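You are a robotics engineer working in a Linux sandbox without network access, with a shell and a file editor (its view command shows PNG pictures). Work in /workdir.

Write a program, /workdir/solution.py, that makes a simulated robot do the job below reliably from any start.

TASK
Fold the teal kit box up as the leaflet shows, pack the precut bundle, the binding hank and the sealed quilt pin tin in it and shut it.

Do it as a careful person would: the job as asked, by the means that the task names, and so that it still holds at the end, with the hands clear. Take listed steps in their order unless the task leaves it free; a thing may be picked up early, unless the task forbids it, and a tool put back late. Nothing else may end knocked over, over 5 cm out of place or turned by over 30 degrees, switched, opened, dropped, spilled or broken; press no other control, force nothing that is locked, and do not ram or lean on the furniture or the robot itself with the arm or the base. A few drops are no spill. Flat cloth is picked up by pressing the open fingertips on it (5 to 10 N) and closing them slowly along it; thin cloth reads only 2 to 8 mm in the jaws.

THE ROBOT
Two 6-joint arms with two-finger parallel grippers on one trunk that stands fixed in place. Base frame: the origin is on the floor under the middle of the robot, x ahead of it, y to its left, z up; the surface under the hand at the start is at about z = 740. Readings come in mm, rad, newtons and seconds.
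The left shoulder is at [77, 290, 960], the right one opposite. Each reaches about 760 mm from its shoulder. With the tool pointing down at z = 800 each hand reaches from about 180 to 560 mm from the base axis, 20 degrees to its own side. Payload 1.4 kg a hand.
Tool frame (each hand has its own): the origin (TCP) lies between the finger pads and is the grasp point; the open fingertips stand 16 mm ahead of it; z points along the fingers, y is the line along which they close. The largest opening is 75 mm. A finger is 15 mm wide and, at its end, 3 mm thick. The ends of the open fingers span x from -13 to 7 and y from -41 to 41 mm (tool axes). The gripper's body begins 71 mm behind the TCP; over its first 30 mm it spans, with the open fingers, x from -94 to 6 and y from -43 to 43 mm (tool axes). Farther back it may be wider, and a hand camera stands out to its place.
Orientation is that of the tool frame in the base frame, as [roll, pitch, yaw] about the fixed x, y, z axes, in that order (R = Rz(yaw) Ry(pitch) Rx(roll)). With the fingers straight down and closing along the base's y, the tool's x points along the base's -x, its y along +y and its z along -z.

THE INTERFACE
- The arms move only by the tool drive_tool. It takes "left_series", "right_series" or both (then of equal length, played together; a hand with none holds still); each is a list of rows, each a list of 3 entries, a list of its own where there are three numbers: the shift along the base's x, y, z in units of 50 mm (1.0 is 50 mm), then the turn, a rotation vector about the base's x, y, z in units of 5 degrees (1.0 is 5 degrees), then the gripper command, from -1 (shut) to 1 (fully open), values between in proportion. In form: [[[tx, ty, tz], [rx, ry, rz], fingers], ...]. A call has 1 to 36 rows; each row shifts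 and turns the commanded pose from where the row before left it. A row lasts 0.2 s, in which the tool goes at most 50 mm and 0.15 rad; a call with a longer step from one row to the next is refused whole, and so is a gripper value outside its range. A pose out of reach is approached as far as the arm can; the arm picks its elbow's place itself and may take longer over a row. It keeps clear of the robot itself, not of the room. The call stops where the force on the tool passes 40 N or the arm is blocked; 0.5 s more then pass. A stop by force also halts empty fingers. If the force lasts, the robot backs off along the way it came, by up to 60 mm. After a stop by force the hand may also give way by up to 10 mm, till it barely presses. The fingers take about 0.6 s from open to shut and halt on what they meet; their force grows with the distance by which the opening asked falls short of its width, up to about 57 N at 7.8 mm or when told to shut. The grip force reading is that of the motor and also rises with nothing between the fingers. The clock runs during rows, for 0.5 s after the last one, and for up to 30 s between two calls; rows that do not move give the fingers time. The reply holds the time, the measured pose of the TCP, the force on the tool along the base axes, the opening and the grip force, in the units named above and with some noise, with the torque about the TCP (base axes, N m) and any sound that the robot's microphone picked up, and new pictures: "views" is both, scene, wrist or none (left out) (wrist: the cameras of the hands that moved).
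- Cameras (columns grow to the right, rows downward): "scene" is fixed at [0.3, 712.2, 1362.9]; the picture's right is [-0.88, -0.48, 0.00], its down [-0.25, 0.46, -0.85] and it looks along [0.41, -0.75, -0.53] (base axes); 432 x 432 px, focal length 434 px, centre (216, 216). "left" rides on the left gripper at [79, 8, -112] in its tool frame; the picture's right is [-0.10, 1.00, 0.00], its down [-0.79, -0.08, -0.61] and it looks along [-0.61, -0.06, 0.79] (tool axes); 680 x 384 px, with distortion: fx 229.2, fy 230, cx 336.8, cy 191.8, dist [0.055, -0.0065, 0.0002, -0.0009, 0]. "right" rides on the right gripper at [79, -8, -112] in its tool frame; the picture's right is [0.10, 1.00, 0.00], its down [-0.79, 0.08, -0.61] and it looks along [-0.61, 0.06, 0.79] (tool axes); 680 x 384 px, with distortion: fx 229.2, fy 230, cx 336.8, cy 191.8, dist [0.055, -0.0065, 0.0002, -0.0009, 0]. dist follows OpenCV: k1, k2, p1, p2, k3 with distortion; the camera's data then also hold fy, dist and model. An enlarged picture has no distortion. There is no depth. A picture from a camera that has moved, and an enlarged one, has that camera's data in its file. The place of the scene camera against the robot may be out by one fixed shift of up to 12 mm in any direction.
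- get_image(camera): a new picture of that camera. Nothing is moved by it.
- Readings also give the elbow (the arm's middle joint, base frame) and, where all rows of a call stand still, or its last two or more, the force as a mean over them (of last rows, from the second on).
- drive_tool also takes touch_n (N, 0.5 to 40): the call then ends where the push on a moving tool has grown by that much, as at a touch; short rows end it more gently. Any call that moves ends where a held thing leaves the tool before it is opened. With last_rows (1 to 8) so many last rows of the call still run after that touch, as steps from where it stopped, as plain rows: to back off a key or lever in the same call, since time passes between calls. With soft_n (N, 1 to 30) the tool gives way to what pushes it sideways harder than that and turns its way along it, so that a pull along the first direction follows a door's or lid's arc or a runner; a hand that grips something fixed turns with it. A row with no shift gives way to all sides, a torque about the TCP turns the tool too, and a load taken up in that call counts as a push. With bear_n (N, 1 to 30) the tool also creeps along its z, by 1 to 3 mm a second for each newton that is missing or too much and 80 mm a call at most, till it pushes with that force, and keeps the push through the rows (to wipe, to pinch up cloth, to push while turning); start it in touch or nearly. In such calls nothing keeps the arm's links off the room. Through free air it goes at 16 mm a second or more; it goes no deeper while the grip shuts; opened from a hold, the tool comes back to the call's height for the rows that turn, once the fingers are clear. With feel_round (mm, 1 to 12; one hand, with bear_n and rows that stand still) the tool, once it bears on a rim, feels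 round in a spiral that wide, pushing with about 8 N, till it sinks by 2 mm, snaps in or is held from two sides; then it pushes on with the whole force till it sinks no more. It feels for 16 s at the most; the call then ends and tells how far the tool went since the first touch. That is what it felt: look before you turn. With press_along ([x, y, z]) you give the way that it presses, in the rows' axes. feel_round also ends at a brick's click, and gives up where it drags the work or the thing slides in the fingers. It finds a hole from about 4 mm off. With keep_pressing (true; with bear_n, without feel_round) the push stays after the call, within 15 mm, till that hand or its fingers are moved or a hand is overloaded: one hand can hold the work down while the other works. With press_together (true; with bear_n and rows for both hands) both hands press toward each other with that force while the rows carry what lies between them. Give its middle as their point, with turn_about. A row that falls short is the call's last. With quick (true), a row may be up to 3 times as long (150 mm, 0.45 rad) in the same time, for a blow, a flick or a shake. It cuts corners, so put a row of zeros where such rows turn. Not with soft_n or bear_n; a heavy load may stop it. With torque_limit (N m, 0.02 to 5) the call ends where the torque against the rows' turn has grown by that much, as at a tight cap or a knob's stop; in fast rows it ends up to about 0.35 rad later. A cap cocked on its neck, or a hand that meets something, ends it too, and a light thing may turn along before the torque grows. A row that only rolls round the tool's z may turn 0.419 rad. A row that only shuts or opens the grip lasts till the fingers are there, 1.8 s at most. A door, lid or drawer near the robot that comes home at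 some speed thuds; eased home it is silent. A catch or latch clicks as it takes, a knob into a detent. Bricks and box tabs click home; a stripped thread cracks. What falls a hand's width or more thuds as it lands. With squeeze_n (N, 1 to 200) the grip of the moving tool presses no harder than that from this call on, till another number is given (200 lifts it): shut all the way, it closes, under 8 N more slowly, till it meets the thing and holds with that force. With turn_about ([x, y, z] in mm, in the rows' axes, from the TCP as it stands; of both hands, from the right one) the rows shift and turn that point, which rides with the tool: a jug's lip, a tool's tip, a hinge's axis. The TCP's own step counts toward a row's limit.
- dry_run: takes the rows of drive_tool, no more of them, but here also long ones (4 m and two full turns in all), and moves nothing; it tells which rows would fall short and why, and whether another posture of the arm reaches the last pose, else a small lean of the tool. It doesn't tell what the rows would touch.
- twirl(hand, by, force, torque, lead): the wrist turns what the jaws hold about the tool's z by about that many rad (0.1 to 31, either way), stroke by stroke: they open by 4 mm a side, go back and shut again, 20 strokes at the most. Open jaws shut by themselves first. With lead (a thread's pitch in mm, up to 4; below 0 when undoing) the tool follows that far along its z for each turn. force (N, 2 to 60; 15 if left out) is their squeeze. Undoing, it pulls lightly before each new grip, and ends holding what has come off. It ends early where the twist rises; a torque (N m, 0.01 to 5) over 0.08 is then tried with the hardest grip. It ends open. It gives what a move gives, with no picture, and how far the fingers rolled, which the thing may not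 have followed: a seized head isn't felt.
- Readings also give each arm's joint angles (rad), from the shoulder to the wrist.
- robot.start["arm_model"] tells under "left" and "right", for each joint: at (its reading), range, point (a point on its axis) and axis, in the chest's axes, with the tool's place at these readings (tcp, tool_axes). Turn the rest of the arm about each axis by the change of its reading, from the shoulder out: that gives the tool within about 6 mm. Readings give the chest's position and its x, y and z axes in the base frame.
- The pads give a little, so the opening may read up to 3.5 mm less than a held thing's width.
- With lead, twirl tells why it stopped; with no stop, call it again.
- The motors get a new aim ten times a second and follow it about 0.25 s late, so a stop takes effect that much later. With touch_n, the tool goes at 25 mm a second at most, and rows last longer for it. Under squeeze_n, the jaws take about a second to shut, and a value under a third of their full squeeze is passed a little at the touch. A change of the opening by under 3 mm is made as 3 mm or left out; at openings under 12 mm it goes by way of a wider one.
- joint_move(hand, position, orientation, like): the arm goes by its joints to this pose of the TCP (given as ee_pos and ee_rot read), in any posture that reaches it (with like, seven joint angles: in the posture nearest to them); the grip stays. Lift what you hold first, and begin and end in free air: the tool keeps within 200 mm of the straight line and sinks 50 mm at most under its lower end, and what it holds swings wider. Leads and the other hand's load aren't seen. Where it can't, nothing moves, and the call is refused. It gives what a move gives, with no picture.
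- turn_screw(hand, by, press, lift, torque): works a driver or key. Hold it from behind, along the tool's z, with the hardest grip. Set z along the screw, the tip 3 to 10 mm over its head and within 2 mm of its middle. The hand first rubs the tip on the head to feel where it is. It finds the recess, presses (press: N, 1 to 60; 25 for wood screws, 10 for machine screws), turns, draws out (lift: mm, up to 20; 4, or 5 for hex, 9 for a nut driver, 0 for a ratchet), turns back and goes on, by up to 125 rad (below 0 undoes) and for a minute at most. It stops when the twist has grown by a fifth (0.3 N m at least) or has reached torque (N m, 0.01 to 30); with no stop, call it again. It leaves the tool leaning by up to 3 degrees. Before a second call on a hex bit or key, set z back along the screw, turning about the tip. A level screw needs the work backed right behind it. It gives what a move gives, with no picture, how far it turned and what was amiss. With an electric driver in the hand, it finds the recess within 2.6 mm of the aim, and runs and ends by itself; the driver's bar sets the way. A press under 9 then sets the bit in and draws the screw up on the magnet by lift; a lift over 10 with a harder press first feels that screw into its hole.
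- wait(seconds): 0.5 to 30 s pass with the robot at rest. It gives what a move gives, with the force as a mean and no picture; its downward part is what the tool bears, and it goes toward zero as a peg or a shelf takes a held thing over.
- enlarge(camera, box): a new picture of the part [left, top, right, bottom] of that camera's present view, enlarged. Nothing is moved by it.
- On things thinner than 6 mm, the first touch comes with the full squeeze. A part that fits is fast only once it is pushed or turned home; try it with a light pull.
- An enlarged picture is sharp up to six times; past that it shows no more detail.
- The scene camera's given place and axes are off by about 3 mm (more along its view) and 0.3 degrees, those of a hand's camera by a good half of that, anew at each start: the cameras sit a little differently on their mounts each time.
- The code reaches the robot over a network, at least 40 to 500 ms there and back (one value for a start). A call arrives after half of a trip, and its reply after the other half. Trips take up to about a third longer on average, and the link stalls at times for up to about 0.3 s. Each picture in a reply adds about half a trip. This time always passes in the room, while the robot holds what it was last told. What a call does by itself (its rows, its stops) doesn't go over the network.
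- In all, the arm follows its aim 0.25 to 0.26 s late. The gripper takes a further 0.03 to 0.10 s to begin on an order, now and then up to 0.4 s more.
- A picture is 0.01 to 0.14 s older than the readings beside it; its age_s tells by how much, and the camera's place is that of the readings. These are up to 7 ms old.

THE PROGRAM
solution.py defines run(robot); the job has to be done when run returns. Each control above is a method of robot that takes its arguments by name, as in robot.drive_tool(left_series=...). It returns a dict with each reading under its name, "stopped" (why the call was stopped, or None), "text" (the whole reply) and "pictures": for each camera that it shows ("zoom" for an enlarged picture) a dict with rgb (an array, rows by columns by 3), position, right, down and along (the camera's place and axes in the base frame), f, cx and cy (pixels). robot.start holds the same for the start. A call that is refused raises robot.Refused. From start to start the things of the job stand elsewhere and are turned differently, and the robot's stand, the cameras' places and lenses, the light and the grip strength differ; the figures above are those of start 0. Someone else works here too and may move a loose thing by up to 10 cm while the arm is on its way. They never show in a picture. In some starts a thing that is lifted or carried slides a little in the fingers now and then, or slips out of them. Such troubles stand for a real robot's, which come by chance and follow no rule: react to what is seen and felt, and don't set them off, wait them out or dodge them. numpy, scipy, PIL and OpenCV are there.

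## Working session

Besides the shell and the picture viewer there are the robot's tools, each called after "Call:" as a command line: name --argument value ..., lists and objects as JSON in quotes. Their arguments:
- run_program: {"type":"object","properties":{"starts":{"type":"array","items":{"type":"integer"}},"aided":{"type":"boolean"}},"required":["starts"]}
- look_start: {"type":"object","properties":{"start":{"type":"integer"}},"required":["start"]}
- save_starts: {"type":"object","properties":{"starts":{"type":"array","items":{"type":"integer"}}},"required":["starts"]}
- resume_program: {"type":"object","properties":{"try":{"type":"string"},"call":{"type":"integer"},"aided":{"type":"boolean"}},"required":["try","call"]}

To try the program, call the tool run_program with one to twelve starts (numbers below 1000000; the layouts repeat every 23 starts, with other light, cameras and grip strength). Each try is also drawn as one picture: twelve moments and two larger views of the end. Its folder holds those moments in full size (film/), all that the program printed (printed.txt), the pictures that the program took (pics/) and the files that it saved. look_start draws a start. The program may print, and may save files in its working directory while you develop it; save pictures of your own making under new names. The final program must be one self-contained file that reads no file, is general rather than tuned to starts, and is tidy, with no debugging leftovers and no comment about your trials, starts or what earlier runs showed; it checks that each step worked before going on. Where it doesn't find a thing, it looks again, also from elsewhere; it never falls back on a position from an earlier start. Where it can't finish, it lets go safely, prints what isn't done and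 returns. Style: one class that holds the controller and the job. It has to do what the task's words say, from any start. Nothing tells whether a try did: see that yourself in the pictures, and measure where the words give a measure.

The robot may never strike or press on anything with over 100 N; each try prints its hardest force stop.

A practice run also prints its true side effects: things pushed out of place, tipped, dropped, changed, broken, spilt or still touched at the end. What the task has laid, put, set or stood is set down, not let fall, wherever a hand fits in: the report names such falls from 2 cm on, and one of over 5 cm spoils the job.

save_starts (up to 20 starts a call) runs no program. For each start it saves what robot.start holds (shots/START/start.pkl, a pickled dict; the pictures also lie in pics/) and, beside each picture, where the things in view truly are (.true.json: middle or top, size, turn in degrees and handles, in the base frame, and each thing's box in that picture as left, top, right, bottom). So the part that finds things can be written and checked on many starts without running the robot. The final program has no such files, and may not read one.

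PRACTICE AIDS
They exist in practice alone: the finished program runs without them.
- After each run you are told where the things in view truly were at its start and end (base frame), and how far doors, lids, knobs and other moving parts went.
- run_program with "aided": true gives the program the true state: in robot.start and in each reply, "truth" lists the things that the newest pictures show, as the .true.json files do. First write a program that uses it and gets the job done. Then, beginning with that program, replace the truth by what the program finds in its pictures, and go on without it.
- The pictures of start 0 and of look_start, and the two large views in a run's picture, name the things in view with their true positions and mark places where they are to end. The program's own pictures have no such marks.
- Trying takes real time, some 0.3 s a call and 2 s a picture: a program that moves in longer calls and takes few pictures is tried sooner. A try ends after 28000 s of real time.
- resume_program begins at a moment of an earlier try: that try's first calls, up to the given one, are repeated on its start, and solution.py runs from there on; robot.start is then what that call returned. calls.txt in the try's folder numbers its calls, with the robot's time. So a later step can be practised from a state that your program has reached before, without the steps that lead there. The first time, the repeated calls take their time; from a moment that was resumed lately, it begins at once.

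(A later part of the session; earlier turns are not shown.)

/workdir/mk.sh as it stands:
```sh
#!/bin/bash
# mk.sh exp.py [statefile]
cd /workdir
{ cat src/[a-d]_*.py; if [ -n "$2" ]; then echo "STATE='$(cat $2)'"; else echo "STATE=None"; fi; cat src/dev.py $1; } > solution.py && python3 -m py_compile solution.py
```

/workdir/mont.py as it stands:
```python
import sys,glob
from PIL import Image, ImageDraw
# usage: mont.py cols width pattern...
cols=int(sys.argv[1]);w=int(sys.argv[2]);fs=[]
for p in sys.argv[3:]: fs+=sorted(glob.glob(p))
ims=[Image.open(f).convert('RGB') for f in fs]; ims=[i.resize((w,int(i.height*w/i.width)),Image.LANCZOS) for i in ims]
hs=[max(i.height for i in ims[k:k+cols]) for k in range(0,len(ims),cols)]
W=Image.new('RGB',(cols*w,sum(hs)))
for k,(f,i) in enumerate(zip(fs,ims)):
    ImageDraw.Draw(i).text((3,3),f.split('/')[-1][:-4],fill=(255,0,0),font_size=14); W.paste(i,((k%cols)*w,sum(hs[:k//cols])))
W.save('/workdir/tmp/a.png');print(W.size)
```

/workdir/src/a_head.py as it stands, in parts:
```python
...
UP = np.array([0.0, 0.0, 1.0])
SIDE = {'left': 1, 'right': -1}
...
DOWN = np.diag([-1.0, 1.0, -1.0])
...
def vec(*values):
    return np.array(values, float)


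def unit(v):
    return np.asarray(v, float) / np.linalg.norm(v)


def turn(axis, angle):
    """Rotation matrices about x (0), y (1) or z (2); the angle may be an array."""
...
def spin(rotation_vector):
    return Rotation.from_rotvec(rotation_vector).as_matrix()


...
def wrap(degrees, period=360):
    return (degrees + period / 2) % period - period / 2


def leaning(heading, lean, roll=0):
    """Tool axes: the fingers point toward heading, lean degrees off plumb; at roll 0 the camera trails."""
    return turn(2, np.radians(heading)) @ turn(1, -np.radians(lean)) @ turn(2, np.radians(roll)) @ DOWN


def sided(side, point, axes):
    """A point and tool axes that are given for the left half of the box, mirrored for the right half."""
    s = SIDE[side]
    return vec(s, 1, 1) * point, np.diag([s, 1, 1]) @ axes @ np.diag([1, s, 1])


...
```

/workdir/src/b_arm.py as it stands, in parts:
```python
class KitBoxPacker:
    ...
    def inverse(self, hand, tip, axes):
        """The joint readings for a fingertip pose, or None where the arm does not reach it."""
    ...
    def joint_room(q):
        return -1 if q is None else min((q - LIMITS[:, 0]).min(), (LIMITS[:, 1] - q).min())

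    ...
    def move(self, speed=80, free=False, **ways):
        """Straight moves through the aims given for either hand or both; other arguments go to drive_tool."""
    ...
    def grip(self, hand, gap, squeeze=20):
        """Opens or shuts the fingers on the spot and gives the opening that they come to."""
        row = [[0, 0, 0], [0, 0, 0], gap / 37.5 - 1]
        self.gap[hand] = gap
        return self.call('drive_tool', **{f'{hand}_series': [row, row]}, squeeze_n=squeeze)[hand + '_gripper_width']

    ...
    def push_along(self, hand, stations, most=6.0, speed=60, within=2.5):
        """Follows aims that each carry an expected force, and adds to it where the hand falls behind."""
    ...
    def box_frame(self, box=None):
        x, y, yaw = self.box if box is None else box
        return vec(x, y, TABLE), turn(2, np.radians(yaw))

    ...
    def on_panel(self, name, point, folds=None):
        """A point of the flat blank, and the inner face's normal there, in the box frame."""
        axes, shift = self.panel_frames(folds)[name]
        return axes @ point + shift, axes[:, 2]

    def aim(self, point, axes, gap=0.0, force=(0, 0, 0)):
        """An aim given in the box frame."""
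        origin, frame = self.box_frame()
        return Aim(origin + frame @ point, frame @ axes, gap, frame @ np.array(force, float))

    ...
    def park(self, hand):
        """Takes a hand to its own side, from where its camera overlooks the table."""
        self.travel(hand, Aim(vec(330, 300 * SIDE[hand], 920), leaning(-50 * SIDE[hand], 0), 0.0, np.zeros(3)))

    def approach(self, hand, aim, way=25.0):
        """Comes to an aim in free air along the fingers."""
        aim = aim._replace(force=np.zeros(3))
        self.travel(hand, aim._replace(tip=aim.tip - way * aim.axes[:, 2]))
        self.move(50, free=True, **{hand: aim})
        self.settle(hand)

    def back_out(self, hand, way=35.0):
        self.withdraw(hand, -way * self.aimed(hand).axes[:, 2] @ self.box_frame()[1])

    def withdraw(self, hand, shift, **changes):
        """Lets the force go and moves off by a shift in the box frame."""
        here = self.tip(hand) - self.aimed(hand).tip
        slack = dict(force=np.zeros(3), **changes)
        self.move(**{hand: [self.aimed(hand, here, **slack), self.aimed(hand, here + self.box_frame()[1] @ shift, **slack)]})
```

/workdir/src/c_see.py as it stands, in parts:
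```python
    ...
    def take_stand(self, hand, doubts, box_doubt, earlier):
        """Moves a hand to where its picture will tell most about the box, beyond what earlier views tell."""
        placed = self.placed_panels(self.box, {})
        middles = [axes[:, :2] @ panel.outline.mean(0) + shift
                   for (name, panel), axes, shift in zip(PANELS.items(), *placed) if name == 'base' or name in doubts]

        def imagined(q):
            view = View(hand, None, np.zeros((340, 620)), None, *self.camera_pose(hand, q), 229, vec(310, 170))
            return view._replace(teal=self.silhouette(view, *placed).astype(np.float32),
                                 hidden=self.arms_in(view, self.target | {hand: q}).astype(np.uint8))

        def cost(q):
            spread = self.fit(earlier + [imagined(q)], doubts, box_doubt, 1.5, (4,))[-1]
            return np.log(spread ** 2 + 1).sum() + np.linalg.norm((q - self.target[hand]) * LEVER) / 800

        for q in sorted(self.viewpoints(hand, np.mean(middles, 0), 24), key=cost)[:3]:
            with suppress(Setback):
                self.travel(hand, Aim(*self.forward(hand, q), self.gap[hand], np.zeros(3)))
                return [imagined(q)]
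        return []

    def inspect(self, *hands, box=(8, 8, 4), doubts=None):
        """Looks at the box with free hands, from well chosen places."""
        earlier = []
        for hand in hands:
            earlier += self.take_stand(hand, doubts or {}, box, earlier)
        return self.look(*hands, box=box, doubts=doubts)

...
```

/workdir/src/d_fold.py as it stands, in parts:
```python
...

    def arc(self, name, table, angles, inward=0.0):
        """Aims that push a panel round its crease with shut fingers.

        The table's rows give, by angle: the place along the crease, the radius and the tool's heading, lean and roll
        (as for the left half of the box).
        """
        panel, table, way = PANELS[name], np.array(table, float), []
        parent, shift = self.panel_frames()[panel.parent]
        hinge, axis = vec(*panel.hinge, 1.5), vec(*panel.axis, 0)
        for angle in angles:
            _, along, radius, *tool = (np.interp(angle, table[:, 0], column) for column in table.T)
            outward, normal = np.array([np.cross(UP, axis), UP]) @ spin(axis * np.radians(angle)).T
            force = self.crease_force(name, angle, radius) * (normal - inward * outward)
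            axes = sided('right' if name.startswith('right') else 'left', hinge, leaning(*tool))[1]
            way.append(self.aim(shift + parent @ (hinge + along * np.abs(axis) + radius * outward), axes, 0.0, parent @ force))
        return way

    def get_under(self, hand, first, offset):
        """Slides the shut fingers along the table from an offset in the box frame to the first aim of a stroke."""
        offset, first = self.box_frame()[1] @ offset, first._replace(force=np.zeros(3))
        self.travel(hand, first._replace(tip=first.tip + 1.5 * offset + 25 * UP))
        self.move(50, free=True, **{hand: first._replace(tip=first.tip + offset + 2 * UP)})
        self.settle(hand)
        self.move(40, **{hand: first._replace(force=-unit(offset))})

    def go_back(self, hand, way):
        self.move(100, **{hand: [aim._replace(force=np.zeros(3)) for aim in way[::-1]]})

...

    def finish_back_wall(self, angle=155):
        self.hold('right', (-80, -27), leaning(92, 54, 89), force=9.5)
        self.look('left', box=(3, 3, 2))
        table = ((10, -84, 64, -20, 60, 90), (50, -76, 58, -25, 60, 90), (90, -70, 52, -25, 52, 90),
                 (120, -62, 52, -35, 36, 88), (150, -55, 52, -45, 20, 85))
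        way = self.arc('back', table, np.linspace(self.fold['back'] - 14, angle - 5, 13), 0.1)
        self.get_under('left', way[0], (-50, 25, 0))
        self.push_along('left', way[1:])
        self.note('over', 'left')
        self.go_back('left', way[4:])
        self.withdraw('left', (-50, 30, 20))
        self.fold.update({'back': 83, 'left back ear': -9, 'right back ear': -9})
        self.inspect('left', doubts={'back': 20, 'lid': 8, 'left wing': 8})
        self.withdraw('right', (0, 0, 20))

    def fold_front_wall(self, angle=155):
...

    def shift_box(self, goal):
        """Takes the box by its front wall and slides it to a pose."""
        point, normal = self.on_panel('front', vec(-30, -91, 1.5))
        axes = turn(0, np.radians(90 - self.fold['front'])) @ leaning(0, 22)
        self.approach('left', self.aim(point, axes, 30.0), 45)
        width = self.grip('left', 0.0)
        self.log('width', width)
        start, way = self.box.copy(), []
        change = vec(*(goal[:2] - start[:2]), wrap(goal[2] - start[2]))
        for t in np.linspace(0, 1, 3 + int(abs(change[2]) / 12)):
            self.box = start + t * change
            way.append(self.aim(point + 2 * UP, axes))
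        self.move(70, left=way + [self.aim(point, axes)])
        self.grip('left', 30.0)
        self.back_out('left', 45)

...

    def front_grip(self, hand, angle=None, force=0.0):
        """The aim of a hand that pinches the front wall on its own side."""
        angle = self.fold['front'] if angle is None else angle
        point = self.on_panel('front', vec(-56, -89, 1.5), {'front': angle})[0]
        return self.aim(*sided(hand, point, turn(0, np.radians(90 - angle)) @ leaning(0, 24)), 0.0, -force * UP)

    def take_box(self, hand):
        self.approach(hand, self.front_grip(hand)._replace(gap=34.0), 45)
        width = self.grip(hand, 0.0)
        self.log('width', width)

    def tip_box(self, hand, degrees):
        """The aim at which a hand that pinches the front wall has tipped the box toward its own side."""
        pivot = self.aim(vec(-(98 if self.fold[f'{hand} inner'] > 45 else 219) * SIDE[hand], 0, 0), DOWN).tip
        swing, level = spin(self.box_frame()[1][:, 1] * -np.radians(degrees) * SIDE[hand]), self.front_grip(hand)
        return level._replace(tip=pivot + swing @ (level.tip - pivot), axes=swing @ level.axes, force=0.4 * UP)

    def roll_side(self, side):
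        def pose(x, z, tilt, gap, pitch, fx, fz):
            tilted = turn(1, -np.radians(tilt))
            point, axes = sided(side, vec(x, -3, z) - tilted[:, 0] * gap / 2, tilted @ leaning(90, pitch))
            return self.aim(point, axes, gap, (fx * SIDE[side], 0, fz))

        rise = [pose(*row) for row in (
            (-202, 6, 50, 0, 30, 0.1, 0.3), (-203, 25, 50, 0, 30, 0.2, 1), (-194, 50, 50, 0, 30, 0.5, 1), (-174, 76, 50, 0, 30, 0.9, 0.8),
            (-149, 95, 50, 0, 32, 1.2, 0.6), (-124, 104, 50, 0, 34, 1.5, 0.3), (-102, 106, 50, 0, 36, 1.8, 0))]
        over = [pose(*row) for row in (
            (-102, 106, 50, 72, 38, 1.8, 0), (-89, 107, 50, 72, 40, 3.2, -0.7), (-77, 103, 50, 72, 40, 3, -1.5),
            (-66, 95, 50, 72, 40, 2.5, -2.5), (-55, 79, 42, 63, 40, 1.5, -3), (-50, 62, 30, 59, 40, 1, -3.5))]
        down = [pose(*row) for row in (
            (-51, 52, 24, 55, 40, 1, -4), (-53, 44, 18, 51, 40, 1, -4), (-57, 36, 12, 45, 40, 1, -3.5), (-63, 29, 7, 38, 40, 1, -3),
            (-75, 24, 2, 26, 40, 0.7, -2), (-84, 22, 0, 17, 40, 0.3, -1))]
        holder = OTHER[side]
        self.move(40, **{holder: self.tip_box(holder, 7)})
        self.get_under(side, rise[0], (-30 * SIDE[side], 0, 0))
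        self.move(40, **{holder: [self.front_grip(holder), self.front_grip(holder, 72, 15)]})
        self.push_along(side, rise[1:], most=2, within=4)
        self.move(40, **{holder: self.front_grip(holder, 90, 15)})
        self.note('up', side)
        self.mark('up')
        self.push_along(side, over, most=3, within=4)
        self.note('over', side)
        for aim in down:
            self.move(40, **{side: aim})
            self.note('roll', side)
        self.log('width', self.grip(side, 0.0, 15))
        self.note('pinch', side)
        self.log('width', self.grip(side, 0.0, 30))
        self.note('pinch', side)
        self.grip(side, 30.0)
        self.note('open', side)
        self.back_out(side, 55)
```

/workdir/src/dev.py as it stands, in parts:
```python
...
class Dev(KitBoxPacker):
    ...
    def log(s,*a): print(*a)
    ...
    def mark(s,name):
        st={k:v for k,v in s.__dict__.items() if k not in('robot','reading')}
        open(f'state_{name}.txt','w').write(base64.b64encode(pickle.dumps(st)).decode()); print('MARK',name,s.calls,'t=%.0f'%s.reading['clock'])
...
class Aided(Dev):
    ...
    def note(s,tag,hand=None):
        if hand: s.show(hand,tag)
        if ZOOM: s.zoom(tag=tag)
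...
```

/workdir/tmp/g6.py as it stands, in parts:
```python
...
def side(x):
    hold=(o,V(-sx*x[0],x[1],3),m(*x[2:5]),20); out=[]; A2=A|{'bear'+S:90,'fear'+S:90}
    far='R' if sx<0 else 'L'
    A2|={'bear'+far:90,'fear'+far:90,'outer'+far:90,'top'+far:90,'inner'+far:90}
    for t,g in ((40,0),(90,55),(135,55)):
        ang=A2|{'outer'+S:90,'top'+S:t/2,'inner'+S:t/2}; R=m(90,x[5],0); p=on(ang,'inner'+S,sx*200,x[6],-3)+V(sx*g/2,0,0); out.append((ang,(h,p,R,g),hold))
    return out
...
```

```bash
cd /workdir && python3 - <<'E'
s=open('src/d_fold.py').read()
s=s.replace("""turn(0, np.radians(90 - angle)) @ leaning(0, 24)), 0.0, -force * UP)""","""turn(0, np.radians(90 - angle)) @ leaning(0, 40)), 0.0,
                        force * vec(0.15 * SIDE[hand], 0, -1))""")
s=s.replace("""            self.move(40, **{side: aim})
            self.note('roll', side)""","""            with suppress(Setback):
                self.move(40, **{side: aim})
            self.note('roll', side)""")
s=s.replace("""    def roll_side(self, side):""","""    def right_back_wall(self):
        table = (40, -80, 45, -10, 55, 90), (100, -80, 45, -10, 55, 90)
        way = self.arc('back', table, np.linspace(self.fold['back'] - 16, 93, 5), 0.1)
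        self.approach('left', way[0], 45)
        self.push_along('left', way[1:], most=2)
        self.note('upright', 'left')
        self.go_back('left', way[2:])
        self.back_out('left', 45)
        self.note('free', 'left')

    def roll_side(self, side):""")
open('src/d_fold.py','w').write(s)
E
cat > src/e1.py <<'E'
def run(robot):
    d=Aided(robot); d.fold.update({'front':75,'back':67,'lid':6})
    d.withdraw('right',(0,0,30))
    d.take_box('right'); d.move(right=d.front_grip('right',72,15))
    d.right_back_wall(); d.fold['back']=84; d.mark('c')
    d.roll_side('left'); d.mark('d')
E
./mk.sh src/e1.py runs/039_start19/state_b.txt && python3 dry.py -v | head -22
```

```text
    withdraw 482 right 8 [ 54. -22.  33.] room 1.11 [-2. 55. 76.]
    approach 471 right 16 [ 85. -76.  64.] room 0.78 [16. 55. 50.]
    approach 472 right 5 [ 56. -67.  30.] room 0.78 [11. 55. 80.]
width 74.9
    run 1089 right 4 [ 56. -68.  30.] room 0.77 [-8. 55. 86.]Traceback (most recent call last):
  File "/workdir/dry.py", line 14, in <module>
    G['run'](R()); print('dry ok')
    ~~~~~~~~^^^^^
  File "solution.py", line 1090, in run
    d.right_back_wall(); d.fold['back']=84; d.mark('c')
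    ~~~~~~~~~~~~~~~~~^^
  File "solution.py", line 983, in right_back_wall
    self.approach('left', way[0], 45)
    ~~~~~~~~~~~~~^^^^^^^^^^^^^^^^^^^^
  File "solution.py", line 471, in approach
    self.travel(hand, aim._replace(tip=aim.tip - way * aim.axes[:, 2]))
    ~~~~~~~~~~~^^^^^^^^^^^^^^^^^^^^^^^^^^^^^^^^^^^^^^^^^^^^^^^^^^^^^^^^
  File "solution.py", line 456, in travel
    path = self.route(hand, self.reach(hand, aim), max(aim.gap, self.gap[hand]))
                            ~~~~~~~~~~^^^^^^^^^^^
  File "solution.py", line 209, in reach
    raise Setback(f'the {hand} hand does not reach {aim.tip.round()}')
x.Setback: the left hand does not reach [541. 120. 802.]
```

```bash
cd /workdir && cat > tmp/p5.py <<'E'
exec(open('/workdir/tmp/plan.py').read())
d.box=vec(452,0,-88); d.fold['back']=67
for hd in(-20,-10,0,10,20):
  for ro in (90,45,0):
    r=[]
    for ang in(51,93):
        a=d.arc('back',[(0,-80,45,hd,55,ro),(100,-80,45,hd,55,ro)],[ang])[0]
        r+=[d.joint_room(d.inverse('left',a.tip-k*a.axes[:,2],a.axes)) for k in(45,0)]
    print(hd,ro,np.round(r,2).tolist())
E
python3 tmp/p5.py
```

```text
-20 90 [-1, -1, -1, -1]
-20 45 [-1, -1, -1, -1]
-20 0 [-1.0, -1.0, 0.05, 0.26]
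-10 90 [-1.0, -1.0, -1.0, 0.17]
-10 45 [-1.0, -1.0, 0.24, 0.35]
-10 0 [0.25, 0.36, 0.46, 0.58]
0 90 [0.28, 0.31, 0.57, 0.6]
0 45 [0.42, 0.44, 0.59, 0.61]
0 0 [0.59, 0.61, 0.59, 0.62]
10 90 [0.62, 0.65, 0.63, 0.66]
10 45 [0.64, 0.67, 0.64, 0.68]
10 0 [0.65, 0.69, 0.66, 0.7]
20 90 [0.7, 0.74, 0.71, 0.75]
20 45 [0.73, 0.77, 0.74, 0.78]
20 0 [0.76, 0.8, 0.77, 0.82]
```

```bash
cd /workdir && python3 - <<'E'
s=open('src/d_fold.py').read()
s=s.replace("table = (40, -80, 45, -10, 55, 90), (100, -80, 45, -10, 55, 90)","table = (40, -84, 42, 6, 59, 90), (90, -84, 42, 0, 59, 90)")
s=s.replace("np.linspace(self.fold['back'] - 16, 93, 5), 0.1)","np.linspace(self.fold['back'] - 24, 87, 5), 0.1)")
open('src/d_fold.py','w').write(s)
E
./mk.sh src/e1.py runs/039_start19/state_b.txt && python3 dry.py -v | sed -n '6,16p;$p'
```

```text
    approach 471 left 22 [-122.   86.   53.] room 0.44 [  5.  14. 104.]
    approach 472 left 5 [-84.  90.  30.] room 0.43 [ -1.  13. 181.]
    push_along 332 left 1 [-84.  84.  35.] room 0.44 [ -5.  15. 177.]
    push_along 332 left 1 [-84.  77.  40.] room 0.45 [-11.  17. 172.]
    push_along 332 left 1 [-84.  69.  42.] room 0.47 [ -9.  21. 166.]
    push_along 332 left 1 [-84.  61.  43.] room 0.49 [ -9.  25. 161.]
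    go_back 858 left 3 [-84.  77.  40.] room 0.45 [-11.  17. 161.]
    withdraw 482 left 4 [-122.   75.   63.] room 0.43 [-11.  17. 172.]
mark c
    roll_side 1006 right 4 [ 61. -67.  50.] room 0.77 [ -9.  55. 201.]
    get_under 852 left 19 [-247.   -3.   31.] room 0.44 [ 30.  18. 229.]
dry ok
```

Call:
resume_program --try "039_start19" --call 271 --aided true

```text
start 19: the program ran to its end; ended at 582 s after 59 calls; force stops 0; side effects: kit box front is still touched; kit box left roll is still touched; kit box left inner is still touched; picture: runs/048_start19/film.png
truly, at the start (base frame, mm): teal kit box middle [463.0, -45.0, 741.0], turned -81.0 degrees; precut bundle middle [567.0, -341.0, 749.0], turned 65.0 degrees; teal kit box inside top [466.0, -44.0, 743.0], turned -81.0 degrees; binding hank middle [555.0, 411.0, 748.0], turned -178.0 degrees; sealed quilt pin tin middle [630.0, -224.0, 748.0], turned -167.0 degrees; teal kit box left front ear middle [357.0, 61.0, 741.0], turned to -0.0 degrees (shut 90.0, open 0.0); teal kit box left wall top middle [437.0, 113.0, 741.0], turned to 0.0 degrees (shut 90.0, open 0.0); teal kit box left inner wall middle [432.0, 144.0, 741.0], turned to 0.0 degrees (shut 90.0, open 0.0); teal kit box left outer wall middle [442.0, 81.0, 741.0], turned to -0.0 degrees (shut 90.0, open 0.0); teal kit box right front ear middle [396.0, -178.0, 741.0], turned to -0.0 degrees (shut 90.0, open 0.0); teal kit box front wall middle [376.0, -59.0, 741.0], turned to 0.0 degrees (shut 90.0, open 0.0); teal kit box left back ear middle [529.0, 88.0, 741.0], turned to 0.0 degrees (shut 90.0, open 0.0); teal kit box right outer wall middle [483.0, -171.0, 741.0], turned to -0.0 degrees (shut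 90.0, open 0.0); teal kit box right wall top middle [488.0, -203.0, 741.0], turned to 0.0 degrees (shut 90.0, open 0.0); teal kit box right inner wall middle [493.0, -234.0, 741.0], turned to 0.0 degrees (shut 90.0, open 0.0); teal kit box back wall middle [550.0, -31.0, 741.0], turned to -0.0 degrees (shut 90.0, open 0.0)
truly, at the end (base frame, mm): teal kit box middle [446.0, 3.0, 742.0], turned -89.0 degrees; precut bundle middle [567.0, -341.0, 749.0], turned 65.0 degrees; teal kit box inside top [450.0, 3.0, 743.0], turned -89.0 degrees; binding hank middle [555.0, 411.0, 748.0], turned -178.0 degrees; sealed quilt pin tin middle [630.0, -224.0, 748.0], turned -167.0 degrees; teal kit box left inner wall middle [444.0, 80.0, 803.0], turned to 70.3 degrees (shut 90.0, open 0.0); teal kit box left wall top middle [443.0, 110.0, 802.0], turned to 33.9 degrees (shut 90.0, open 0.0); teal kit box left front ear middle [411.0, 97.0, 769.0], turned to 89.0 degrees (shut 90.0, open 0.0); teal kit box right front ear middle [384.0, -119.0, 769.0], turned to -14.9 degrees (shut 90.0, open 0.0); teal kit box left outer wall middle [444.0, 106.0, 770.0], turned to 79.8 degrees (shut 90.0, open 0.0); teal kit box front wall middle [387.0, 1.0, 770.0], turned to 90.7 degrees (shut 90.0, open 0.0); teal kit box left back ear middle [482.0, 100.0, 773.0], turned to 87.1 degrees (shut 90.0, open 0.0); teal kit box right outer wall middle [449.0, -125.0, 742.0], turned to 0.7 degrees (shut 90.0, open 0.0); teal kit box left lid wing middle [512.0, 112.0, 858.0], turned to 12.8 degrees (shut 90.0, open 0.0); teal kit box right wall top middle [450.0, -157.0, 742.0], turned to 0.8 degrees (shut 90.0, open 0.0); teal kit box right back ear middle [518.0, -116.0, 768.0], turned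 to -12.0 degrees (shut 90.0, open 0.0)
truly, parts that move: teal kit box left front ear turns from 90 (shut) to 0 (open) degrees: -0 at the start, -0 to 90.1 on the way, 89 at the end; teal kit box left wall top turns from 90 (shut) to 0 (open) degrees: 0 at the start, 0 to 65.8 on the way, 33.9 at the end; teal kit box left inner wall turns from 90 (shut) to 0 (open) degrees: 0 at the start, 0 to 123.7 on the way, 70.3 at the end; teal kit box left outer wall turns from 90 (shut) to 0 (open) degrees: -0 at the start, -0 to 90.5 on the way, 79.8 at the end; teal kit box right front ear turns from 90 (shut) to 0 (open) degrees: -0 at the start, -19.4 to -0 on the way, -14.9 at the end; teal kit box front wall turns from 90 (shut) to 0 (open) degrees: 0 at the start, 0 to 90.7 on the way, 90.7 at the end; teal kit box left back ear turns from 90 (shut) to 0 (open) degrees: 0 at the start, 0 to 98.7 on the way, 87.1 at the end; teal kit box right outer wall turns from 90 (shut) to 0 (open) degrees: -0 at the start, -0 to 2.5 on the way, 0.7 at the end
rt=1 ri=1?
MARK up 304 t=560
    [-125.   -3.   78.] e [ 4.3 -1.9  2. ] F1.8+0.0 [0. 0. 0.] [ 55. -59.  30.]
    [-112.   -3.   79.] e [ 2.7 -1.6  1.6] F3.3+-0.9 [-0.  0. -0.] [ 55. -59.  30.]
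    [-100.   -3.   75.] e [-1.9 -0.6 -1.1] F3.4+-1.5 [-0. -0. -1.] [ 55. -59.  30.]
    [-89.  -3.  67.] e [-0.9 -1.3 -3.1] F3.5+-1.2 [0. 1. 0.] [ 56. -59.  30.]
    [-78.  -3.  58.] e [-0.4  0.9  4.7] F3.4+-1.6 [1. 1. 1.] [ 56. -59.  30.]
    [-76.  -3.  47.] e [-0.2  5.1  3.5] F3.6+-0.7 [2. 3. 1.] [ 55. -59.  31.]
over l p=[-75.8   2.1  50.7] err=[-1.9  2.1  2.2] F=[ 0.8  0.  -2.8] w=60.2
over [447.   2. -89.] 0 front=90 back=77 lid=6? lfe=90 lbe=99 lw=13 lo=90 lt=66 li=28 rfe=-15 rbe=-12? ro=1 rt=1 ri=1?
roll l p=[-76.7   0.9  42.3] err=[-0.6  3.9  1.5] F=[ 1.  0. -4.] w=54.9
roll [447.   2. -89.] 0 front=90 back=77 lid=6? lfe=90 lbe=97 lw=13 lo=90 lt=59 li=52 rfe=-15 rbe=-12? ro=1 rt=1 ri=1?
roll l p=[-78.1  -0.7  36.2] err=[-0.8  2.3  0.1] F=[ 1.  0. -4.] w=49.0
roll [447.   2. -89.] 0 front=90 back=77 lid=6? lfe=90 lbe=95 lw=13 lo=90 lt=56 li=67 rfe=-15 rbe=-12? ro=1 rt=1 ri=1?
roll l p=[-80.1  -3.7  28.9] err=[-1.1 -0.7 -2.4] F=[ 1.   0.  -3.5] w=43.8
roll [447.   2. -89.] 0 front=90 back=78 lid=6? lfe=90 lbe=90 lw=13 lo=89 lt=53 li=83 rfe=-15 rbe=-12? ro=1 rt=1 ri=1?
roll l p=[-83.   -3.   25.8] err=[-1.1  0.  -0.9] F=[ 1.  0. -3.] w=36.0
roll [447.   2. -89.] 0 front=90 back=78 lid=6? lfe=90 lbe=89 lw=13 lo=88 lt=49 li=96 rfe=-15 rbe=-12? ro=1 rt=1 ri=1?
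roll l p=[-86.2  -3.1  23.2] err=[ 1.8 -0.1 -0.3] F=[ 0.7  0.  -2. ] w=29.0
roll [447.   2. -89.] 0 front=90 back=78 lid=6? lfe=90 lbe=89 lw=13 lo=89 lt=47 li=108 rfe=-15 rbe=-12? ro=1 rt=1 ri=1?
roll l p=[-88.5  -3.1  22.8] err=[ 4.  -0.1  0.8] F=[ 0.3  0.  -1. ] w=24.8
roll [447.   2. -89.] 0 front=90 back=79 lid=6? lfe=90 lbe=89 lw=13 lo=89 lt=47 li=112 rfe=-15 rbe=-12? ro=1 rt=1 ri=1?
width 23.1
pinch l p=[-89.2  -3.2  22.5] err=[ 3.3 -0.2  0.5] F=[ 0.3  0.  -1. ] w=23.1
pinch [447.   2. -89.] 0 front=90 back=80 lid=6? lfe=90 lbe=89 lw=13 lo=90 lt=48 li=113 rfe=-15 rbe=-12? ro=1 rt=1 ri=1?
width 11.2
pinch l p=[-94.8  -3.   22.4] err=[-2.3 -0.   0.4] F=[ 0.3  0.  -1. ] w=11.2
pinch [447.   2. -89.] 0 front=90 back=81 lid=6? lfe=90 lbe=90 lw=13 lo=90 lt=54 li=124 rfe=-15 rbe=-12? ro=1 rt=1 ri=1?
open l p=[-92.4  -1.4  21.8] err=[ 0.1  1.6 -0.2] F=[ 0.3  0.  -1. ] w=30.4
open [447.   2. -89.] 0 front=90 back=81 lid=6? lfe=90 lbe=89 lw=13 lo=90 lt=48 li=113 rfe=-15 rbe=-12? ro=1 rt=1 ri=1?
MARK d 330 t=582
```

```bash
cd /workdir && grep -v '^    \[' runs/048_start19/printed.txt | head -12 | cut -c1-130; python3 mont.py 3 520 $(ls runs/048_start19/p0*zoom.png | sed -n '2p;4p;$p')
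```

```text
width 2.8
upright l p=[-85.3  62.7  46.3] err=[-1.8 -1.5 -2.8] F=[-0.  -2.9 -0.1] w=0.0
upright [446.   2. -89.] 7 front=78 back=92 lid=6? lfe=78 lbe=76 lw=13 lo=1 rfe=-15 rbe=-12? ro=2
free l p=[-121.8   72.1   55.8] err=[-0.6 -1.9 -7.2] F=[0. 0. 0.] w=0.0
free [447.   2. -89.] 0 front=71 back=83 lid=6? lfe=78 lbe=76 lw=13 lo=1 rfe=-15 rbe=-12? ro=1
MARK c 289 t=538
up l p=[-102.4   -5.5  102.2] err=[-3.6  2.9 -1.5] F=[0.4 0.  0. ] w=0.0
up [447.   2. -89.] 0 front=90 back=80? lid=6? lfe=89 lbe=89 lw=13 lo=87 lt=6 li=6 rfe=-15 rbe=-12 ro=1 rt=1 ri=1?
MARK up 304 t=560
over l p=[-75.8   2.1  50.7] err=[-1.9  2.1  2.2] F=[ 0.8  0.  -2.8] w=60.2
over [447.   2. -89.] 0 front=90 back=77 lid=6? lfe=90 lbe=99 lw=13 lo=90 lt=66 li=28 rfe=-15 rbe=-12? ro=1 rt=1 ri=1?
roll l p=[-76.7   0.9  42.3] err=[-0.6  3.9  1.5] F=[ 1.  0. -4.] w=54.9
(1560, 520)
```

View /workdir/tmp/a.png

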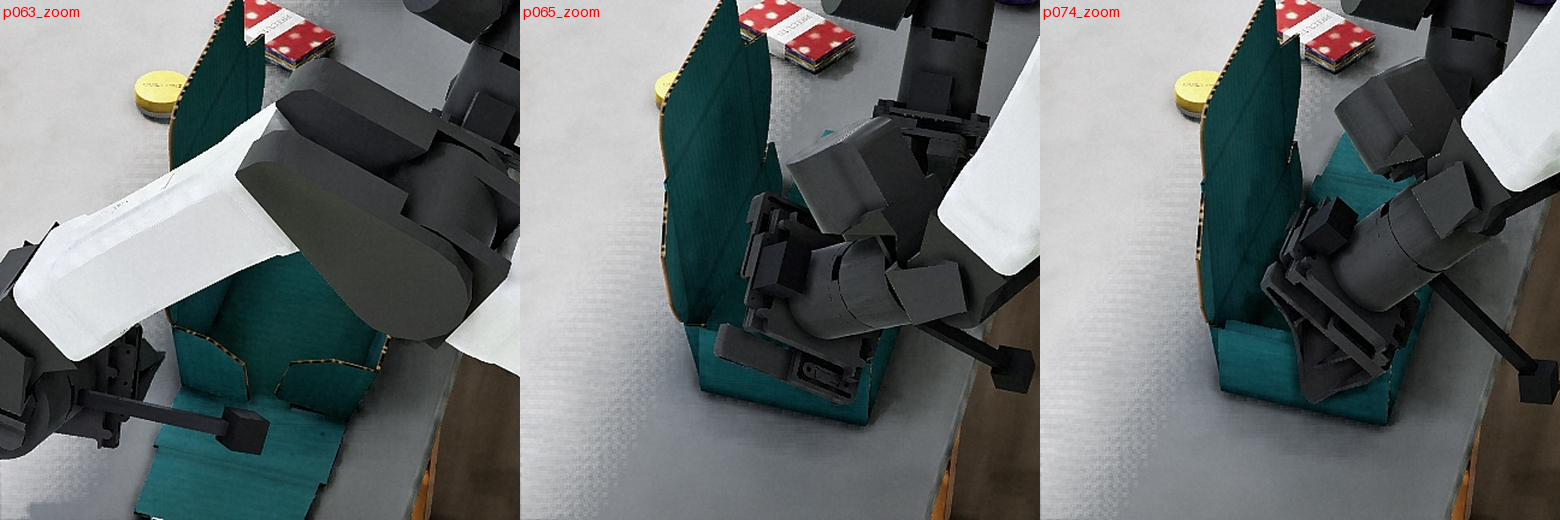

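```bash
cd /workdir
python3 - <<'E'
s=open('src/d_fold.py').read()
s=s.replace("""        way = self.arc('back', table, np.linspace(self.fold['back'] - 14, angle - 5, 13), 0.1)
        self.get_under('left', way[0], (-50, 25, 0))
        self.push_along('left', way[1:])
        self.note('over', 'left')
""","""        way = self.arc('back', table, np.linspace(self.fold['back'] - 14, angle - 5, 15), 0.1)
        self.get_under('left', way[0], (-50, 25, 0))
        self.push_along('left', way[1:-2])
        self.note('part', 'left')
        self.mark('p')
        self.push_along('left', [aim._replace(force=1.5 * aim.force) for aim in way[-2:]], most=10)
        self.note('over', 'left')
""")
open('src/d_fold.py','w').write(s)
E
cat > src/e1.py <<'E'
def run(robot):
    d=Aided(robot); d.finish_back_wall(172); d.note('free'); d.mark('e')
E
./mk.sh src/e1.py runs/037_start19/state_d.txt && python3 dry.py
```

```text
mark p
mark e
dry ok
```

Call:
resume_program --try "037_start19" --call 164 --aided true

```text
start 19: the program ran to its end; ended at 378 s after 35 calls; force stops 0; side effects: none; picture: runs/049_start19/film.png
truly, at the start (base frame, mm): teal kit box middle [463.0, -45.0, 741.0], turned -81.0 degrees; precut bundle middle [567.0, -341.0, 749.0], turned 65.0 degrees; teal kit box inside top [466.0, -44.0, 743.0], turned -81.0 degrees; binding hank middle [555.0, 411.0, 748.0], turned -178.0 degrees; sealed quilt pin tin middle [630.0, -224.0, 748.0], turned -167.0 degrees; teal kit box left front ear middle [357.0, 61.0, 741.0], turned to -0.0 degrees (shut 90.0, open 0.0); teal kit box left wall top middle [437.0, 113.0, 741.0], turned to 0.0 degrees (shut 90.0, open 0.0); teal kit box left inner wall middle [432.0, 144.0,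 741.0], turned to 0.0 degrees (shut 90.0, open 0.0); teal kit box left outer wall middle [442.0, 81.0, 741.0], turned to -0.0 degrees (shut 90.0, open 0.0); teal kit box right front ear middle [396.0, -178.0, 741.0], turned to -0.0 degrees (shut 90.0, open 0.0); teal kit box front wall middle [376.0, -59.0, 741.0], turned to 0.0 degrees (shut 90.0, open 0.0); teal kit box left back ear middle [529.0, 88.0, 741.0], turned to 0.0 degrees (shut 90.0, open 0.0); teal kit box right outer wall middle [483.0, -171.0, 741.0], turned to -0.0 degrees (shut 90.0, open 0.0); teal kit box right wall top middle [488.0, -203.0, 741.0], turned to 0.0 degrees (shut 90.0, open 0.0); teal kit box right inner wall middle [493.0, -234.0, 741.0], turned to 0.0 degrees (shut 90.0, open 0.0); teal kit box back wall middle [550.0, -31.0, 741.0], turned to -0.0 degrees (shut 90.0, open 0.0)
truly, at the end (base frame, mm): teal kit box middle [460.0, -31.0, 741.0], turned -41.0 degrees; precut bundle middle [567.0, -341.0, 749.0], turned 65.0 degrees; teal kit box inside top [462.0, -28.0, 743.0], turned -41.0 degrees; binding hank middle [555.0, 411.0, 748.0], turned -178.0 degrees; sealed quilt pin tin middle [630.0, -224.0, 748.0], turned -167.0 degrees; teal kit box left front ear middle [312.0, -17.0, 747.0], turned to 0.1 degrees (shut 90.0, open 0.0); teal kit box left outer wall middle [364.0, 53.0, 742.0], turned to 0.1 degrees (shut 90.0, open 0.0); teal kit box front wall middle [403.0, -97.0, 747.0], turned to 11.8 degrees (shut 90.0, open 0.0); teal kit box left wall top middle [339.0, 74.0, 742.0], turned to -0.0 degrees (shut 90.0, open 0.0); teal kit box left back ear middle [421.0, 100.0, 770.0], turned to -37.2 degrees (shut 90.0, open 0.0); teal kit box left inner wall middle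 [315.0, 95.0, 742.0], turned to -0.0 degrees (shut 90.0, open 0.0); teal kit box back wall middle [497.0, 12.0, 771.0], turned to 93.7 degrees (shut 90.0, open 0.0); teal kit box left lid wing middle [413.0, 79.0, 858.0], turned to 12.9 degrees (shut 90.0, open 0.0); teal kit box lid middle [497.0, 11.0, 857.0], turned to -5.1 degrees (shut 90.0, open 0.0); teal kit box tuck flap middle [498.0, 13.0, 940.0], turned to 0.4 degrees (shut 90.0, open 0.0); teal kit box right front ear middle [494.0, -176.0, 747.0], turned to 0.0 degrees (shut 90.0, open 0.0)
truly, parts that move: teal kit box left front ear turns from 90 (shut) to 0 (open) degrees: -0 at the start, -0 to 0.1 on the way, 0.1 at the end; teal kit box left wall top turns from 90 (shut) to 0 (open) degrees: 0 at the start, 0 to 0 on the way, -0 at the end; teal kit box left inner wall turns from 90 (shut) to 0 (open) degrees: 0 at the start, 0 to 0 on the way, -0 at the end; teal kit box left outer wall turns from 90 (shut) to 0 (open) degrees: -0 at the start, -0 to 1.9 on the way, 0.1 at the end; teal kit box right front ear turns from 90 (shut) to 0 (open) degrees: -0 at the start, -0 to -0 on the way, 0 at the end; teal kit box front wall turns from 90 (shut) to 0 (open) degrees: 0 at the start, 0 to 38.5 on the way, 11.8 at the end; teal kit box left back ear turns from 90 (shut) to 0 (open) degrees: 0 at the start, -77.3 to 0.1 on the way, -37.2 at the end; teal kit box right outer wall turns from 90 (shut) to 0 (open) degrees: -0 at the start, -0 to 1.9 on the way, 0.3 at the end
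  seen 201 0.93 [1.7 1.4 0.3]
look [467.3 -23.6 -34.9] [ 6.3 -1.6  0.1] 
    [-80. 113.  31.] e [-1.6 -0.1 -4.2] F0.3+0.0 [0. 0. 0.] [-81. -28.   4.]
    [-78. 105.  39.] e [-1.3 -0.  -3.7] F0.6+0.5 [1. 1. 1.] [-80. -27.   5.]
    [-76.  97.  46.] e [-0.7  0.3 -1.6] F1.5+0.9 [1. 2. 2.] [-80. -27.   5.]
    [-74.  87.  51.] e [ 0.5 -2.2  2.4] F2.4+1.1 [2. 3. 3.] [-80. -28.   4.]
    [-73.  77.  53.] e [0.3 0.6 1.6] F3.1+0.7 [1. 2. 2.] [-80. -28.   4.]
    [-71.  67.  54.] e [ 1.5 -2.2  2.7] F3.5+0.7 [1. 2. 1.] [-80. -28.   4.]
    [-69.  57.  53.] e [ 0.5 -2.4  0.4] F4.0+0.4 [-0.  2. -1.] [-81. -28.   4.]
    [-67.  47.  52.] e [ 1.2 -3.1 -0.4] F4.4+0.0 [-1.  2. -1.] [-81. -27.   4.]
    [-64.  38.  49.] e [-3.6 -1.7 -1.8] F4.8+-0.4 [-3.  2. -1.] [-81. -27.   4.]
    [-61.  30.  44.] e [ 0.8 -1.1 -1.3] F5.2+-0.8 [-2.  2. -1.] [-81. -27.   4.]
    [-59.  22.  38.] e [-1.3  2.5  2.1] F5.6+-1.1 [-3.  2. -1.] [-81. -27.   4.]
    [-56.  16.  31.] e [-3.9  4.7  5.4] F6.0+-0.5 [-1.  2. -1.] [-81. -27.   4.]
    [-56.  16.  31.] e [-4.1  3.4  4.1] F6.0+1.1 [ 5.  1. -0.] [-81. -27.   4.]
    [-56.  16.  31.] e [-3.9  3.6  3. ] F6.0+2.2 [10.  1. -0.] [-81. -27.   4.]
    [-56.  16.  31.] e [-4.4  1.9  2.1] F6.0+3.2 [13. -1.  0.] [-81. -27.   4.]
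part l p=[-60.4  17.9  32.9] err=[-17.2   2.8   1.8] F=[-0.  -4.4 -8. ] w=0.0
part [460. -31. -41.] 0 front=12 back=145 lid=1 lbe=-24 lw=13
MARK p 187 t=359
    [-55.  11.  22.] e [-6.2  5.4  6.9] F9.5+0.0 [0. 0. 0.] [-81. -27.   4.]
    [-55.   8.  13.] e [-6.1  6.1 10.6] F10.1+1.9 [ 8. -2.  1.] [-81. -27.   4.]
    [-55.   8.  13.] e [-6.   4.7  7.1] F10.1+4.4 [14. -2.  1.] [-81. -27.   4.]
    [-55.   8.  13.] e [-6.7  4.9  6.5] F10.1+6.0 [14. -2.  2.] [-81. -27.   4.]
    [-55.   8.  13.] e [-7.6  4.2  5. ] F10.1+7.5 [14. -2.  2.] [-81. -27.   4.]
over l p=[-62.6  12.5  18.2] err=[-21.5   6.7   3.1] F=[  0.   -2.2 -17.5] w=0.0
over [460. -31. -41.] 0 front=12 back=161 lid=-23 lbe=-77 lw=13 rbe=-77
  seen 155 0.87 [1.9 2.3 0.3 1.4 1.9 1.4]
look [469.5 -30.9 -40.9] [9.5 0.1 0.1] back=88/94 lid=4/-5 lbe=-9/-37 lw=16/13 rbe=-9/-77
free [460. -31. -41.] 0 front=12 back=94 lid=-5 lbe=-37 lw=13 rbe=-77?
MARK e 199 t=378
```

```bash
cd /workdir
python3 - <<'E'
s=open('src/d_fold.py').read()
s=s.replace("def arc(self, name, table, angles, inward=0.0):","def arc(self, name, table, angles, inward=0.0, side='left'):")
s=s.replace("""            axes = sided('right' if name.startswith('right') else 'left', hinge, leaning(*tool))[1]
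            way.append(self.aim(shift + parent @ (hinge + along * np.abs(axis) + radius * outward), axes, 0.0, parent @ force))""",
"""            place, axes = sided(side, along * np.abs(axis), leaning(*tool))
            way.append(self.aim(shift + parent @ (hinge + place + radius * outward), axes, 0.0, parent @ force))""")
s=s.replace("""        self.note('part', 'left')
        self.mark('p')
        self.push_along('left', [aim""","""        self.push_along('left', [aim""")
s=s.replace("def finish_back_wall(self, angle=155)","def finish_back_wall(self, angle=172)")
s=s.replace("""{'back': 83, 'left back ear': -9, 'right back ear': -9})
        self.inspect('left', doubts={'back': 20, 'lid': 8, 'left wing': 8})""","""{'back': 92, 'lid': -4, 'left back ear': -35, 'right back ear': -35})
        self.inspect('left', doubts={'back': 12, 'lid': 8, 'left wing': 8, 'left back ear': 12, 'right back ear': 12})""")
a=s.index("    def shift_box(self, goal):"); b=s.index("    def roll_side(self, side):")
s=s[:a]+'''    def front_grip(self, hand, angle=None, force=0.0):
        """The aim of a hand that pinches the front wall on its own side."""
        angle = self.fold['front'] if angle is None else angle
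        point = self.on_panel('front', vec(-50, -91, 1.5), {'front': angle})[0]
        return self.aim(*sided(hand, point, turn(0, np.radians(90 - angle)) @ leaning(0, 38)), 0.0,
                        force * vec(0.15 * SIDE[hand], 0, -1))

    def take_box(self, hand):
        self.approach(hand, self.front_grip(hand)._replace(gap=34.0), 45)
        width = self.grip(hand, 0.0)
        self.log('width', width)

    def let_go_box(self, hand):
        self.move(40, **{hand: self.front_grip(hand)})
        self.grip(hand, 26.0)
        self.back_out(hand, 50)

    def shift_box(self, hand, goal):
        """Slides the box to a pose by its front wall."""
        start, way = self.box.copy(), []
        change = vec(*(goal[:2] - start[:2]), wrap(goal[2] - start[2]))
        for t in np.linspace(0, 1, 3 + int(abs(change[2]) / 12)):
            self.box = start + t * change
            aim = self.front_grip(hand)
            way.append(aim._replace(tip=aim.tip + 2 * UP))
        self.move(70, **{hand: way + [self.front_grip(hand)]})

    def tip_box(self, hand, degrees):
        """The aim at which a hand that pinches the front wall has tipped the box toward its own side."""
        pivot = self.aim(vec(-(98 if self.fold[f'{hand} inner'] > 45 else 219) * SIDE[hand], 0, 0), DOWN).tip
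        swing, level = spin(self.box_frame()[1][:, 1] * -np.radians(degrees) * SIDE[hand]), self.front_grip(hand)
        return level._replace(tip=pivot + swing @ (level.tip - pivot), axes=swing @ level.axes, force=0.4 * UP)

    def fold_ear(self, side, wall, angle=152):
        name = f'{side} {wall} ear'
        table = {'back': ((-35, 88, 43, 14, 42, 72), (150, 88, 43, 38, 54, 103)),
                 'front': ((-35, -88, 43, 25, 48, 8), (150, -88, 43, 1, 50, 8))}[wall]
        way = self.arc(name, table, np.linspace(self.fold[name] - 24, angle - 6, 12), 0.1, side)
        self.approach(side, way[0])
        self.push_along(side, way[1:], most=3)
        self.note('over', side)
        self.go_back(side, way[6:])
        self.back_out(side)
        self.fold[name] = 82

    def right_back_wall(self, side):
        table = (40, -84, 42, 6, 59, 90), (90, -84, 42, 0, 59, 90)
        way = self.arc('back', table, np.linspace(self.fold['back'] - 28, 86, 4), 0.1, side)
        self.approach(side, way[0], 45)
        self.push_along(side, [aim._replace(force=1.5 * unit(aim.force)) for aim in way[1:]], most=1.5)
        self.note('upright', side)
        self.go_back(side, way[1:])
        self.back_out(side, 45)
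        self.note('free', side)

'''+s[b:]
open('src/d_fold.py','w').write(s)
E
cat > src/e1.py <<'E'
def run(robot):
    global TRACE; TRACE=False
    d=Aided(robot); d.fold.update({'back': 92, 'lid': -4, 'left back ear': -35, 'right back ear': -35})
    d.fold_front_wall(); d.mark('a')
    d.park('right'); d.take_box('left'); d.shift_box('left',vec(450,0,-90)); d.move(left=d.front_grip('left',None,12)); d.note('shifted','left')
    d.inspect('right',box=(5,5,3),doubts={'back':8,'lid':5,'right back ear':12,'right front ear':12}); d.mark('b')
    d.fold_ear('right','back'); d.fold_ear('right','front')
    d.inspect('right',box=(3,3,2),doubts={'back':10,'lid':5,'right back ear':12,'right front ear':12}); d.mark('c')
    d.right_back_wall('right'); d.fold['back']=91
    d.roll_side('right'); d.mark('d')
E
./mk.sh src/e1.py runs/049_start19/state_e.txt && python3 dry.py
```

```text
mark a
width 74.9
mark b
mark c
mark up
width 74.9
width 74.9
mark d
dry ok
```

Call:
resume_program --try "049_start19" --call 199 --aided true

```text
start 19: the program crashed; ended at 450 s after 42 calls; force stops 0; side effects: kit box left side is still touched; kit box flap is still touched; kit box left dust is still touched; picture: runs/050_start19/film.png
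truly, at the start (base frame, mm): teal kit box middle [463.0, -45.0, 741.0], turned -81.0 degrees; precut bundle middle [567.0, -341.0, 749.0], turned 65.0 degrees; teal kit box inside top [466.0, -44.0, 743.0], turned -81.0 degrees; binding hank middle [555.0, 411.0, 748.0], turned -178.0 degrees; sealed quilt pin tin middle [630.0, -224.0, 748.0], turned -167.0 degrees; teal kit box left front ear middle [357.0, 61.0, 741.0], turned to -0.0 degrees (shut 90.0, open 0.0); teal kit box left wall top middle [437.0, 113.0, 741.0], turned to 0.0 degrees (shut 90.0, open 0.0); teal kit box left inner wall middle [432.0, 144.0, 741.0], turned to 0.0 degrees (shut 90.0, open 0.0); teal kit box left outer wall middle [442.0, 81.0, 741.0], turned to -0.0 degrees (shut 90.0, open 0.0); teal kit box right front ear middle [396.0, -178.0, 741.0], turned to -0.0 degrees (shut 90.0, open 0.0); teal kit box front wall middle [376.0, -59.0, 741.0], turned to 0.0 degrees (shut 90.0, open 0.0); teal kit box left back ear middle [529.0, 88.0, 741.0], turned to 0.0 degrees (shut 90.0, open 0.0); teal kit box right outer wall middle [483.0, -171.0, 741.0], turned to -0.0 degrees (shut 90.0, open 0.0); teal kit box right wall top middle [488.0, -203.0, 741.0], turned to 0.0 degrees (shut 90.0, open 0.0); teal kit box right inner wall middle [493.0, -234.0, 741.0], turned to 0.0 degrees (shut 90.0, open 0.0); teal kit box back wall middle [550.0, -31.0, 741.0], turned to -0.0 degrees (shut 90.0, open 0.0)
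truly, at the end (base frame, mm): teal kit box middle [468.0, -16.0, 744.0], turned -44.0 degrees; precut bundle middle [567.0, -341.0, 749.0], turned 65.0 degrees; teal kit box inside top [471.0, -13.0, 746.0], turned -44.0 degrees; binding hank middle [555.0, 411.0, 748.0], turned -178.0 degrees; sealed quilt pin tin middle [630.0, -224.0, 748.0], turned -167.0 degrees; teal kit box left outer wall middle [376.0, 73.0, 744.0], turned to 0.6 degrees (shut 90.0, open 0.0); teal kit box left wall top middle [353.0, 95.0, 744.0], turned to -0.0 degrees (shut 90.0, open 0.0); teal kit box left back ear middle [437.0, 124.0, 767.0], turned to -23.1 degrees (shut 90.0, open 0.0); teal kit box left front ear middle [330.0, 13.0, 766.0], turned to -20.6 degrees (shut 90.0, open 0.0); teal kit box left inner wall middle [330.0, 117.0, 744.0], turned to -0.0 degrees (shut 90.0, open 0.0); teal kit box front wall middle [422.0, -64.0, 770.0], turned to 76.9 degrees (shut 90.0, open 0.0); teal kit box back wall middle [517.0, 35.0, 773.0], turned to 64.9 degrees (shut 90.0, open 0.0); teal kit box right front ear middle [502.0, -152.0, 768.0], turned to -19.4 degrees (shut 90.0, open 0.0); teal kit box left lid wing middle [465.0, 138.0, 851.0], turned to 11.8 degrees (shut 90.0, open 0.0); teal kit box lid middle [545.0, 65.0, 849.0], turned to -8.2 degrees (shut 90.0, open 0.0); teal kit box right outer wall middle [560.0, -104.0, 746.0], turned to -0.0 degrees (shut 90.0, open 0.0)
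truly, parts that move: teal kit box left front ear turns from 90 (shut) to 0 (open) degrees: -0 at the start, -42.4 to 0.1 on the way, -20.6 at the end; teal kit box left wall top turns from 90 (shut) to 0 (open) degrees: 0 at the start, 0 to 0 on the way, -0 at the end; teal kit box left inner wall turns from 90 (shut) to 0 (open) degrees: 0 at the start, 0 to 0 on the way, -0 at the end; teal kit box left outer wall turns from 90 (shut) to 0 (open) degrees: -0 at the start, -0 to 0.7 on the way, 0.6 at the end; teal kit box right front ear turns from 90 (shut) to 0 (open) degrees: -0 at the start, -42.4 to -0 on the way, -19.4 at the end; teal kit box front wall turns from 90 (shut) to 0 (open) degrees: 0 at the start, 0 to 151.1 on the way, 76.9 at the end; teal kit box left back ear turns from 90 (shut) to 0 (open) degrees: 0 at the start, -77.3 to 0.1 on the way, -23.1 at the end; teal kit box right outer wall turns from 90 (shut) to 0 (open) degrees: -0 at the start, -0 to 0.3 on the way, -0 at the end
  seen 207 0.92 [1.7 1.5 0.3 0.6]
look [464.7 -31.  -41.1] [ 4.7 -0.  -0.1] front=11/12 rbe=-35/-40
under r p=[  29.8 -108.9    3.2] err=[ 1.9 -1.9 -0.8] F=[0.1 1.  0. ] w=0.0
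under [460. -31. -41.] 0 front=14 back=93 lid=-5 lbe=-37 lw=13 rbe=-40?
over r p=[ 28.8 -17.   27.7] err=[ 4.8 -8.  -3.6] F=[-0.   4.1 -9.1] w=0.0
over [460. -31. -41.] 0 front=151 back=93 lid=-5 lfe=-42 lbe=-37 lw=13 rfe=-42 rbe=-40
  seen 185 0.79 [2.2 1.8 0.4 4. ]
look [463.6 -32.4 -41.2] [ 3.6 -1.4 -0.2] front=109/83 lfe=-9/-21 rfe=-9/-19 rbe=-35/-40
MARK a 230 t=428
width 0.0
shifted l p=[-54.6 -48.    9.4] err=[ -4.6   0.4 -22.3] F=[  1.8   0.  -12. ] w=0.0
shifted [468. -16. -44.] 2 front=77 back=65 lid=-8 lfe=-21 lbe=-23 lw=12 rfe=-19? rbe=-32
  seen 30 0.67 [ 4.7  3.3  1.3  3.7  4.4 12.  12. ]
look [478.4  32.9 -67.4] [ 10.4  48.9 -23.4] front=109/77 back=71/65 lid=-8/-8 lfe=-9/-21 lbe=-35/-23 rfe=-7/-19 rbe=-19/-32
MARK b 241 t=450
Traceback (most recent call last):
  File "solution.py", line 1087, in run
    d.fold_ear('right','back'); d.fold_ear('right','front')
    ~~~~~~~~~~^^^^^^^^^^^^^^^^
  File "solution.py", line 968, in fold_ear
    self.approach(side, way[0])
    ~~~~~~~~~~~~~^^^^^^^^^^^^^^
  File "solution.py", line 471, in approach
    self.travel(hand, aim._replace(tip=aim.tip - way * aim.axes[:, 2]))
    ~~~~~~~~~~~^^^^^^^^^^^^^^^^^^^^^^^^^^^^^^^^^^^^^^^^^^^^^^^^^^^^^^^^
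  File "solution.py", line 456, in travel
    path = self.route(hand, self.reach(hand, aim), max(aim.gap, self.gap[hand]))
                            ~~~~~~~~~~^^^^^^^^^^^
  File "solution.py", line 209, in reach
    raise Setback(f'the {hand} hand does not reach {aim.tip.round()}')
<run_path>.Setback: the right hand does not reach [618. -63. 778.]
```

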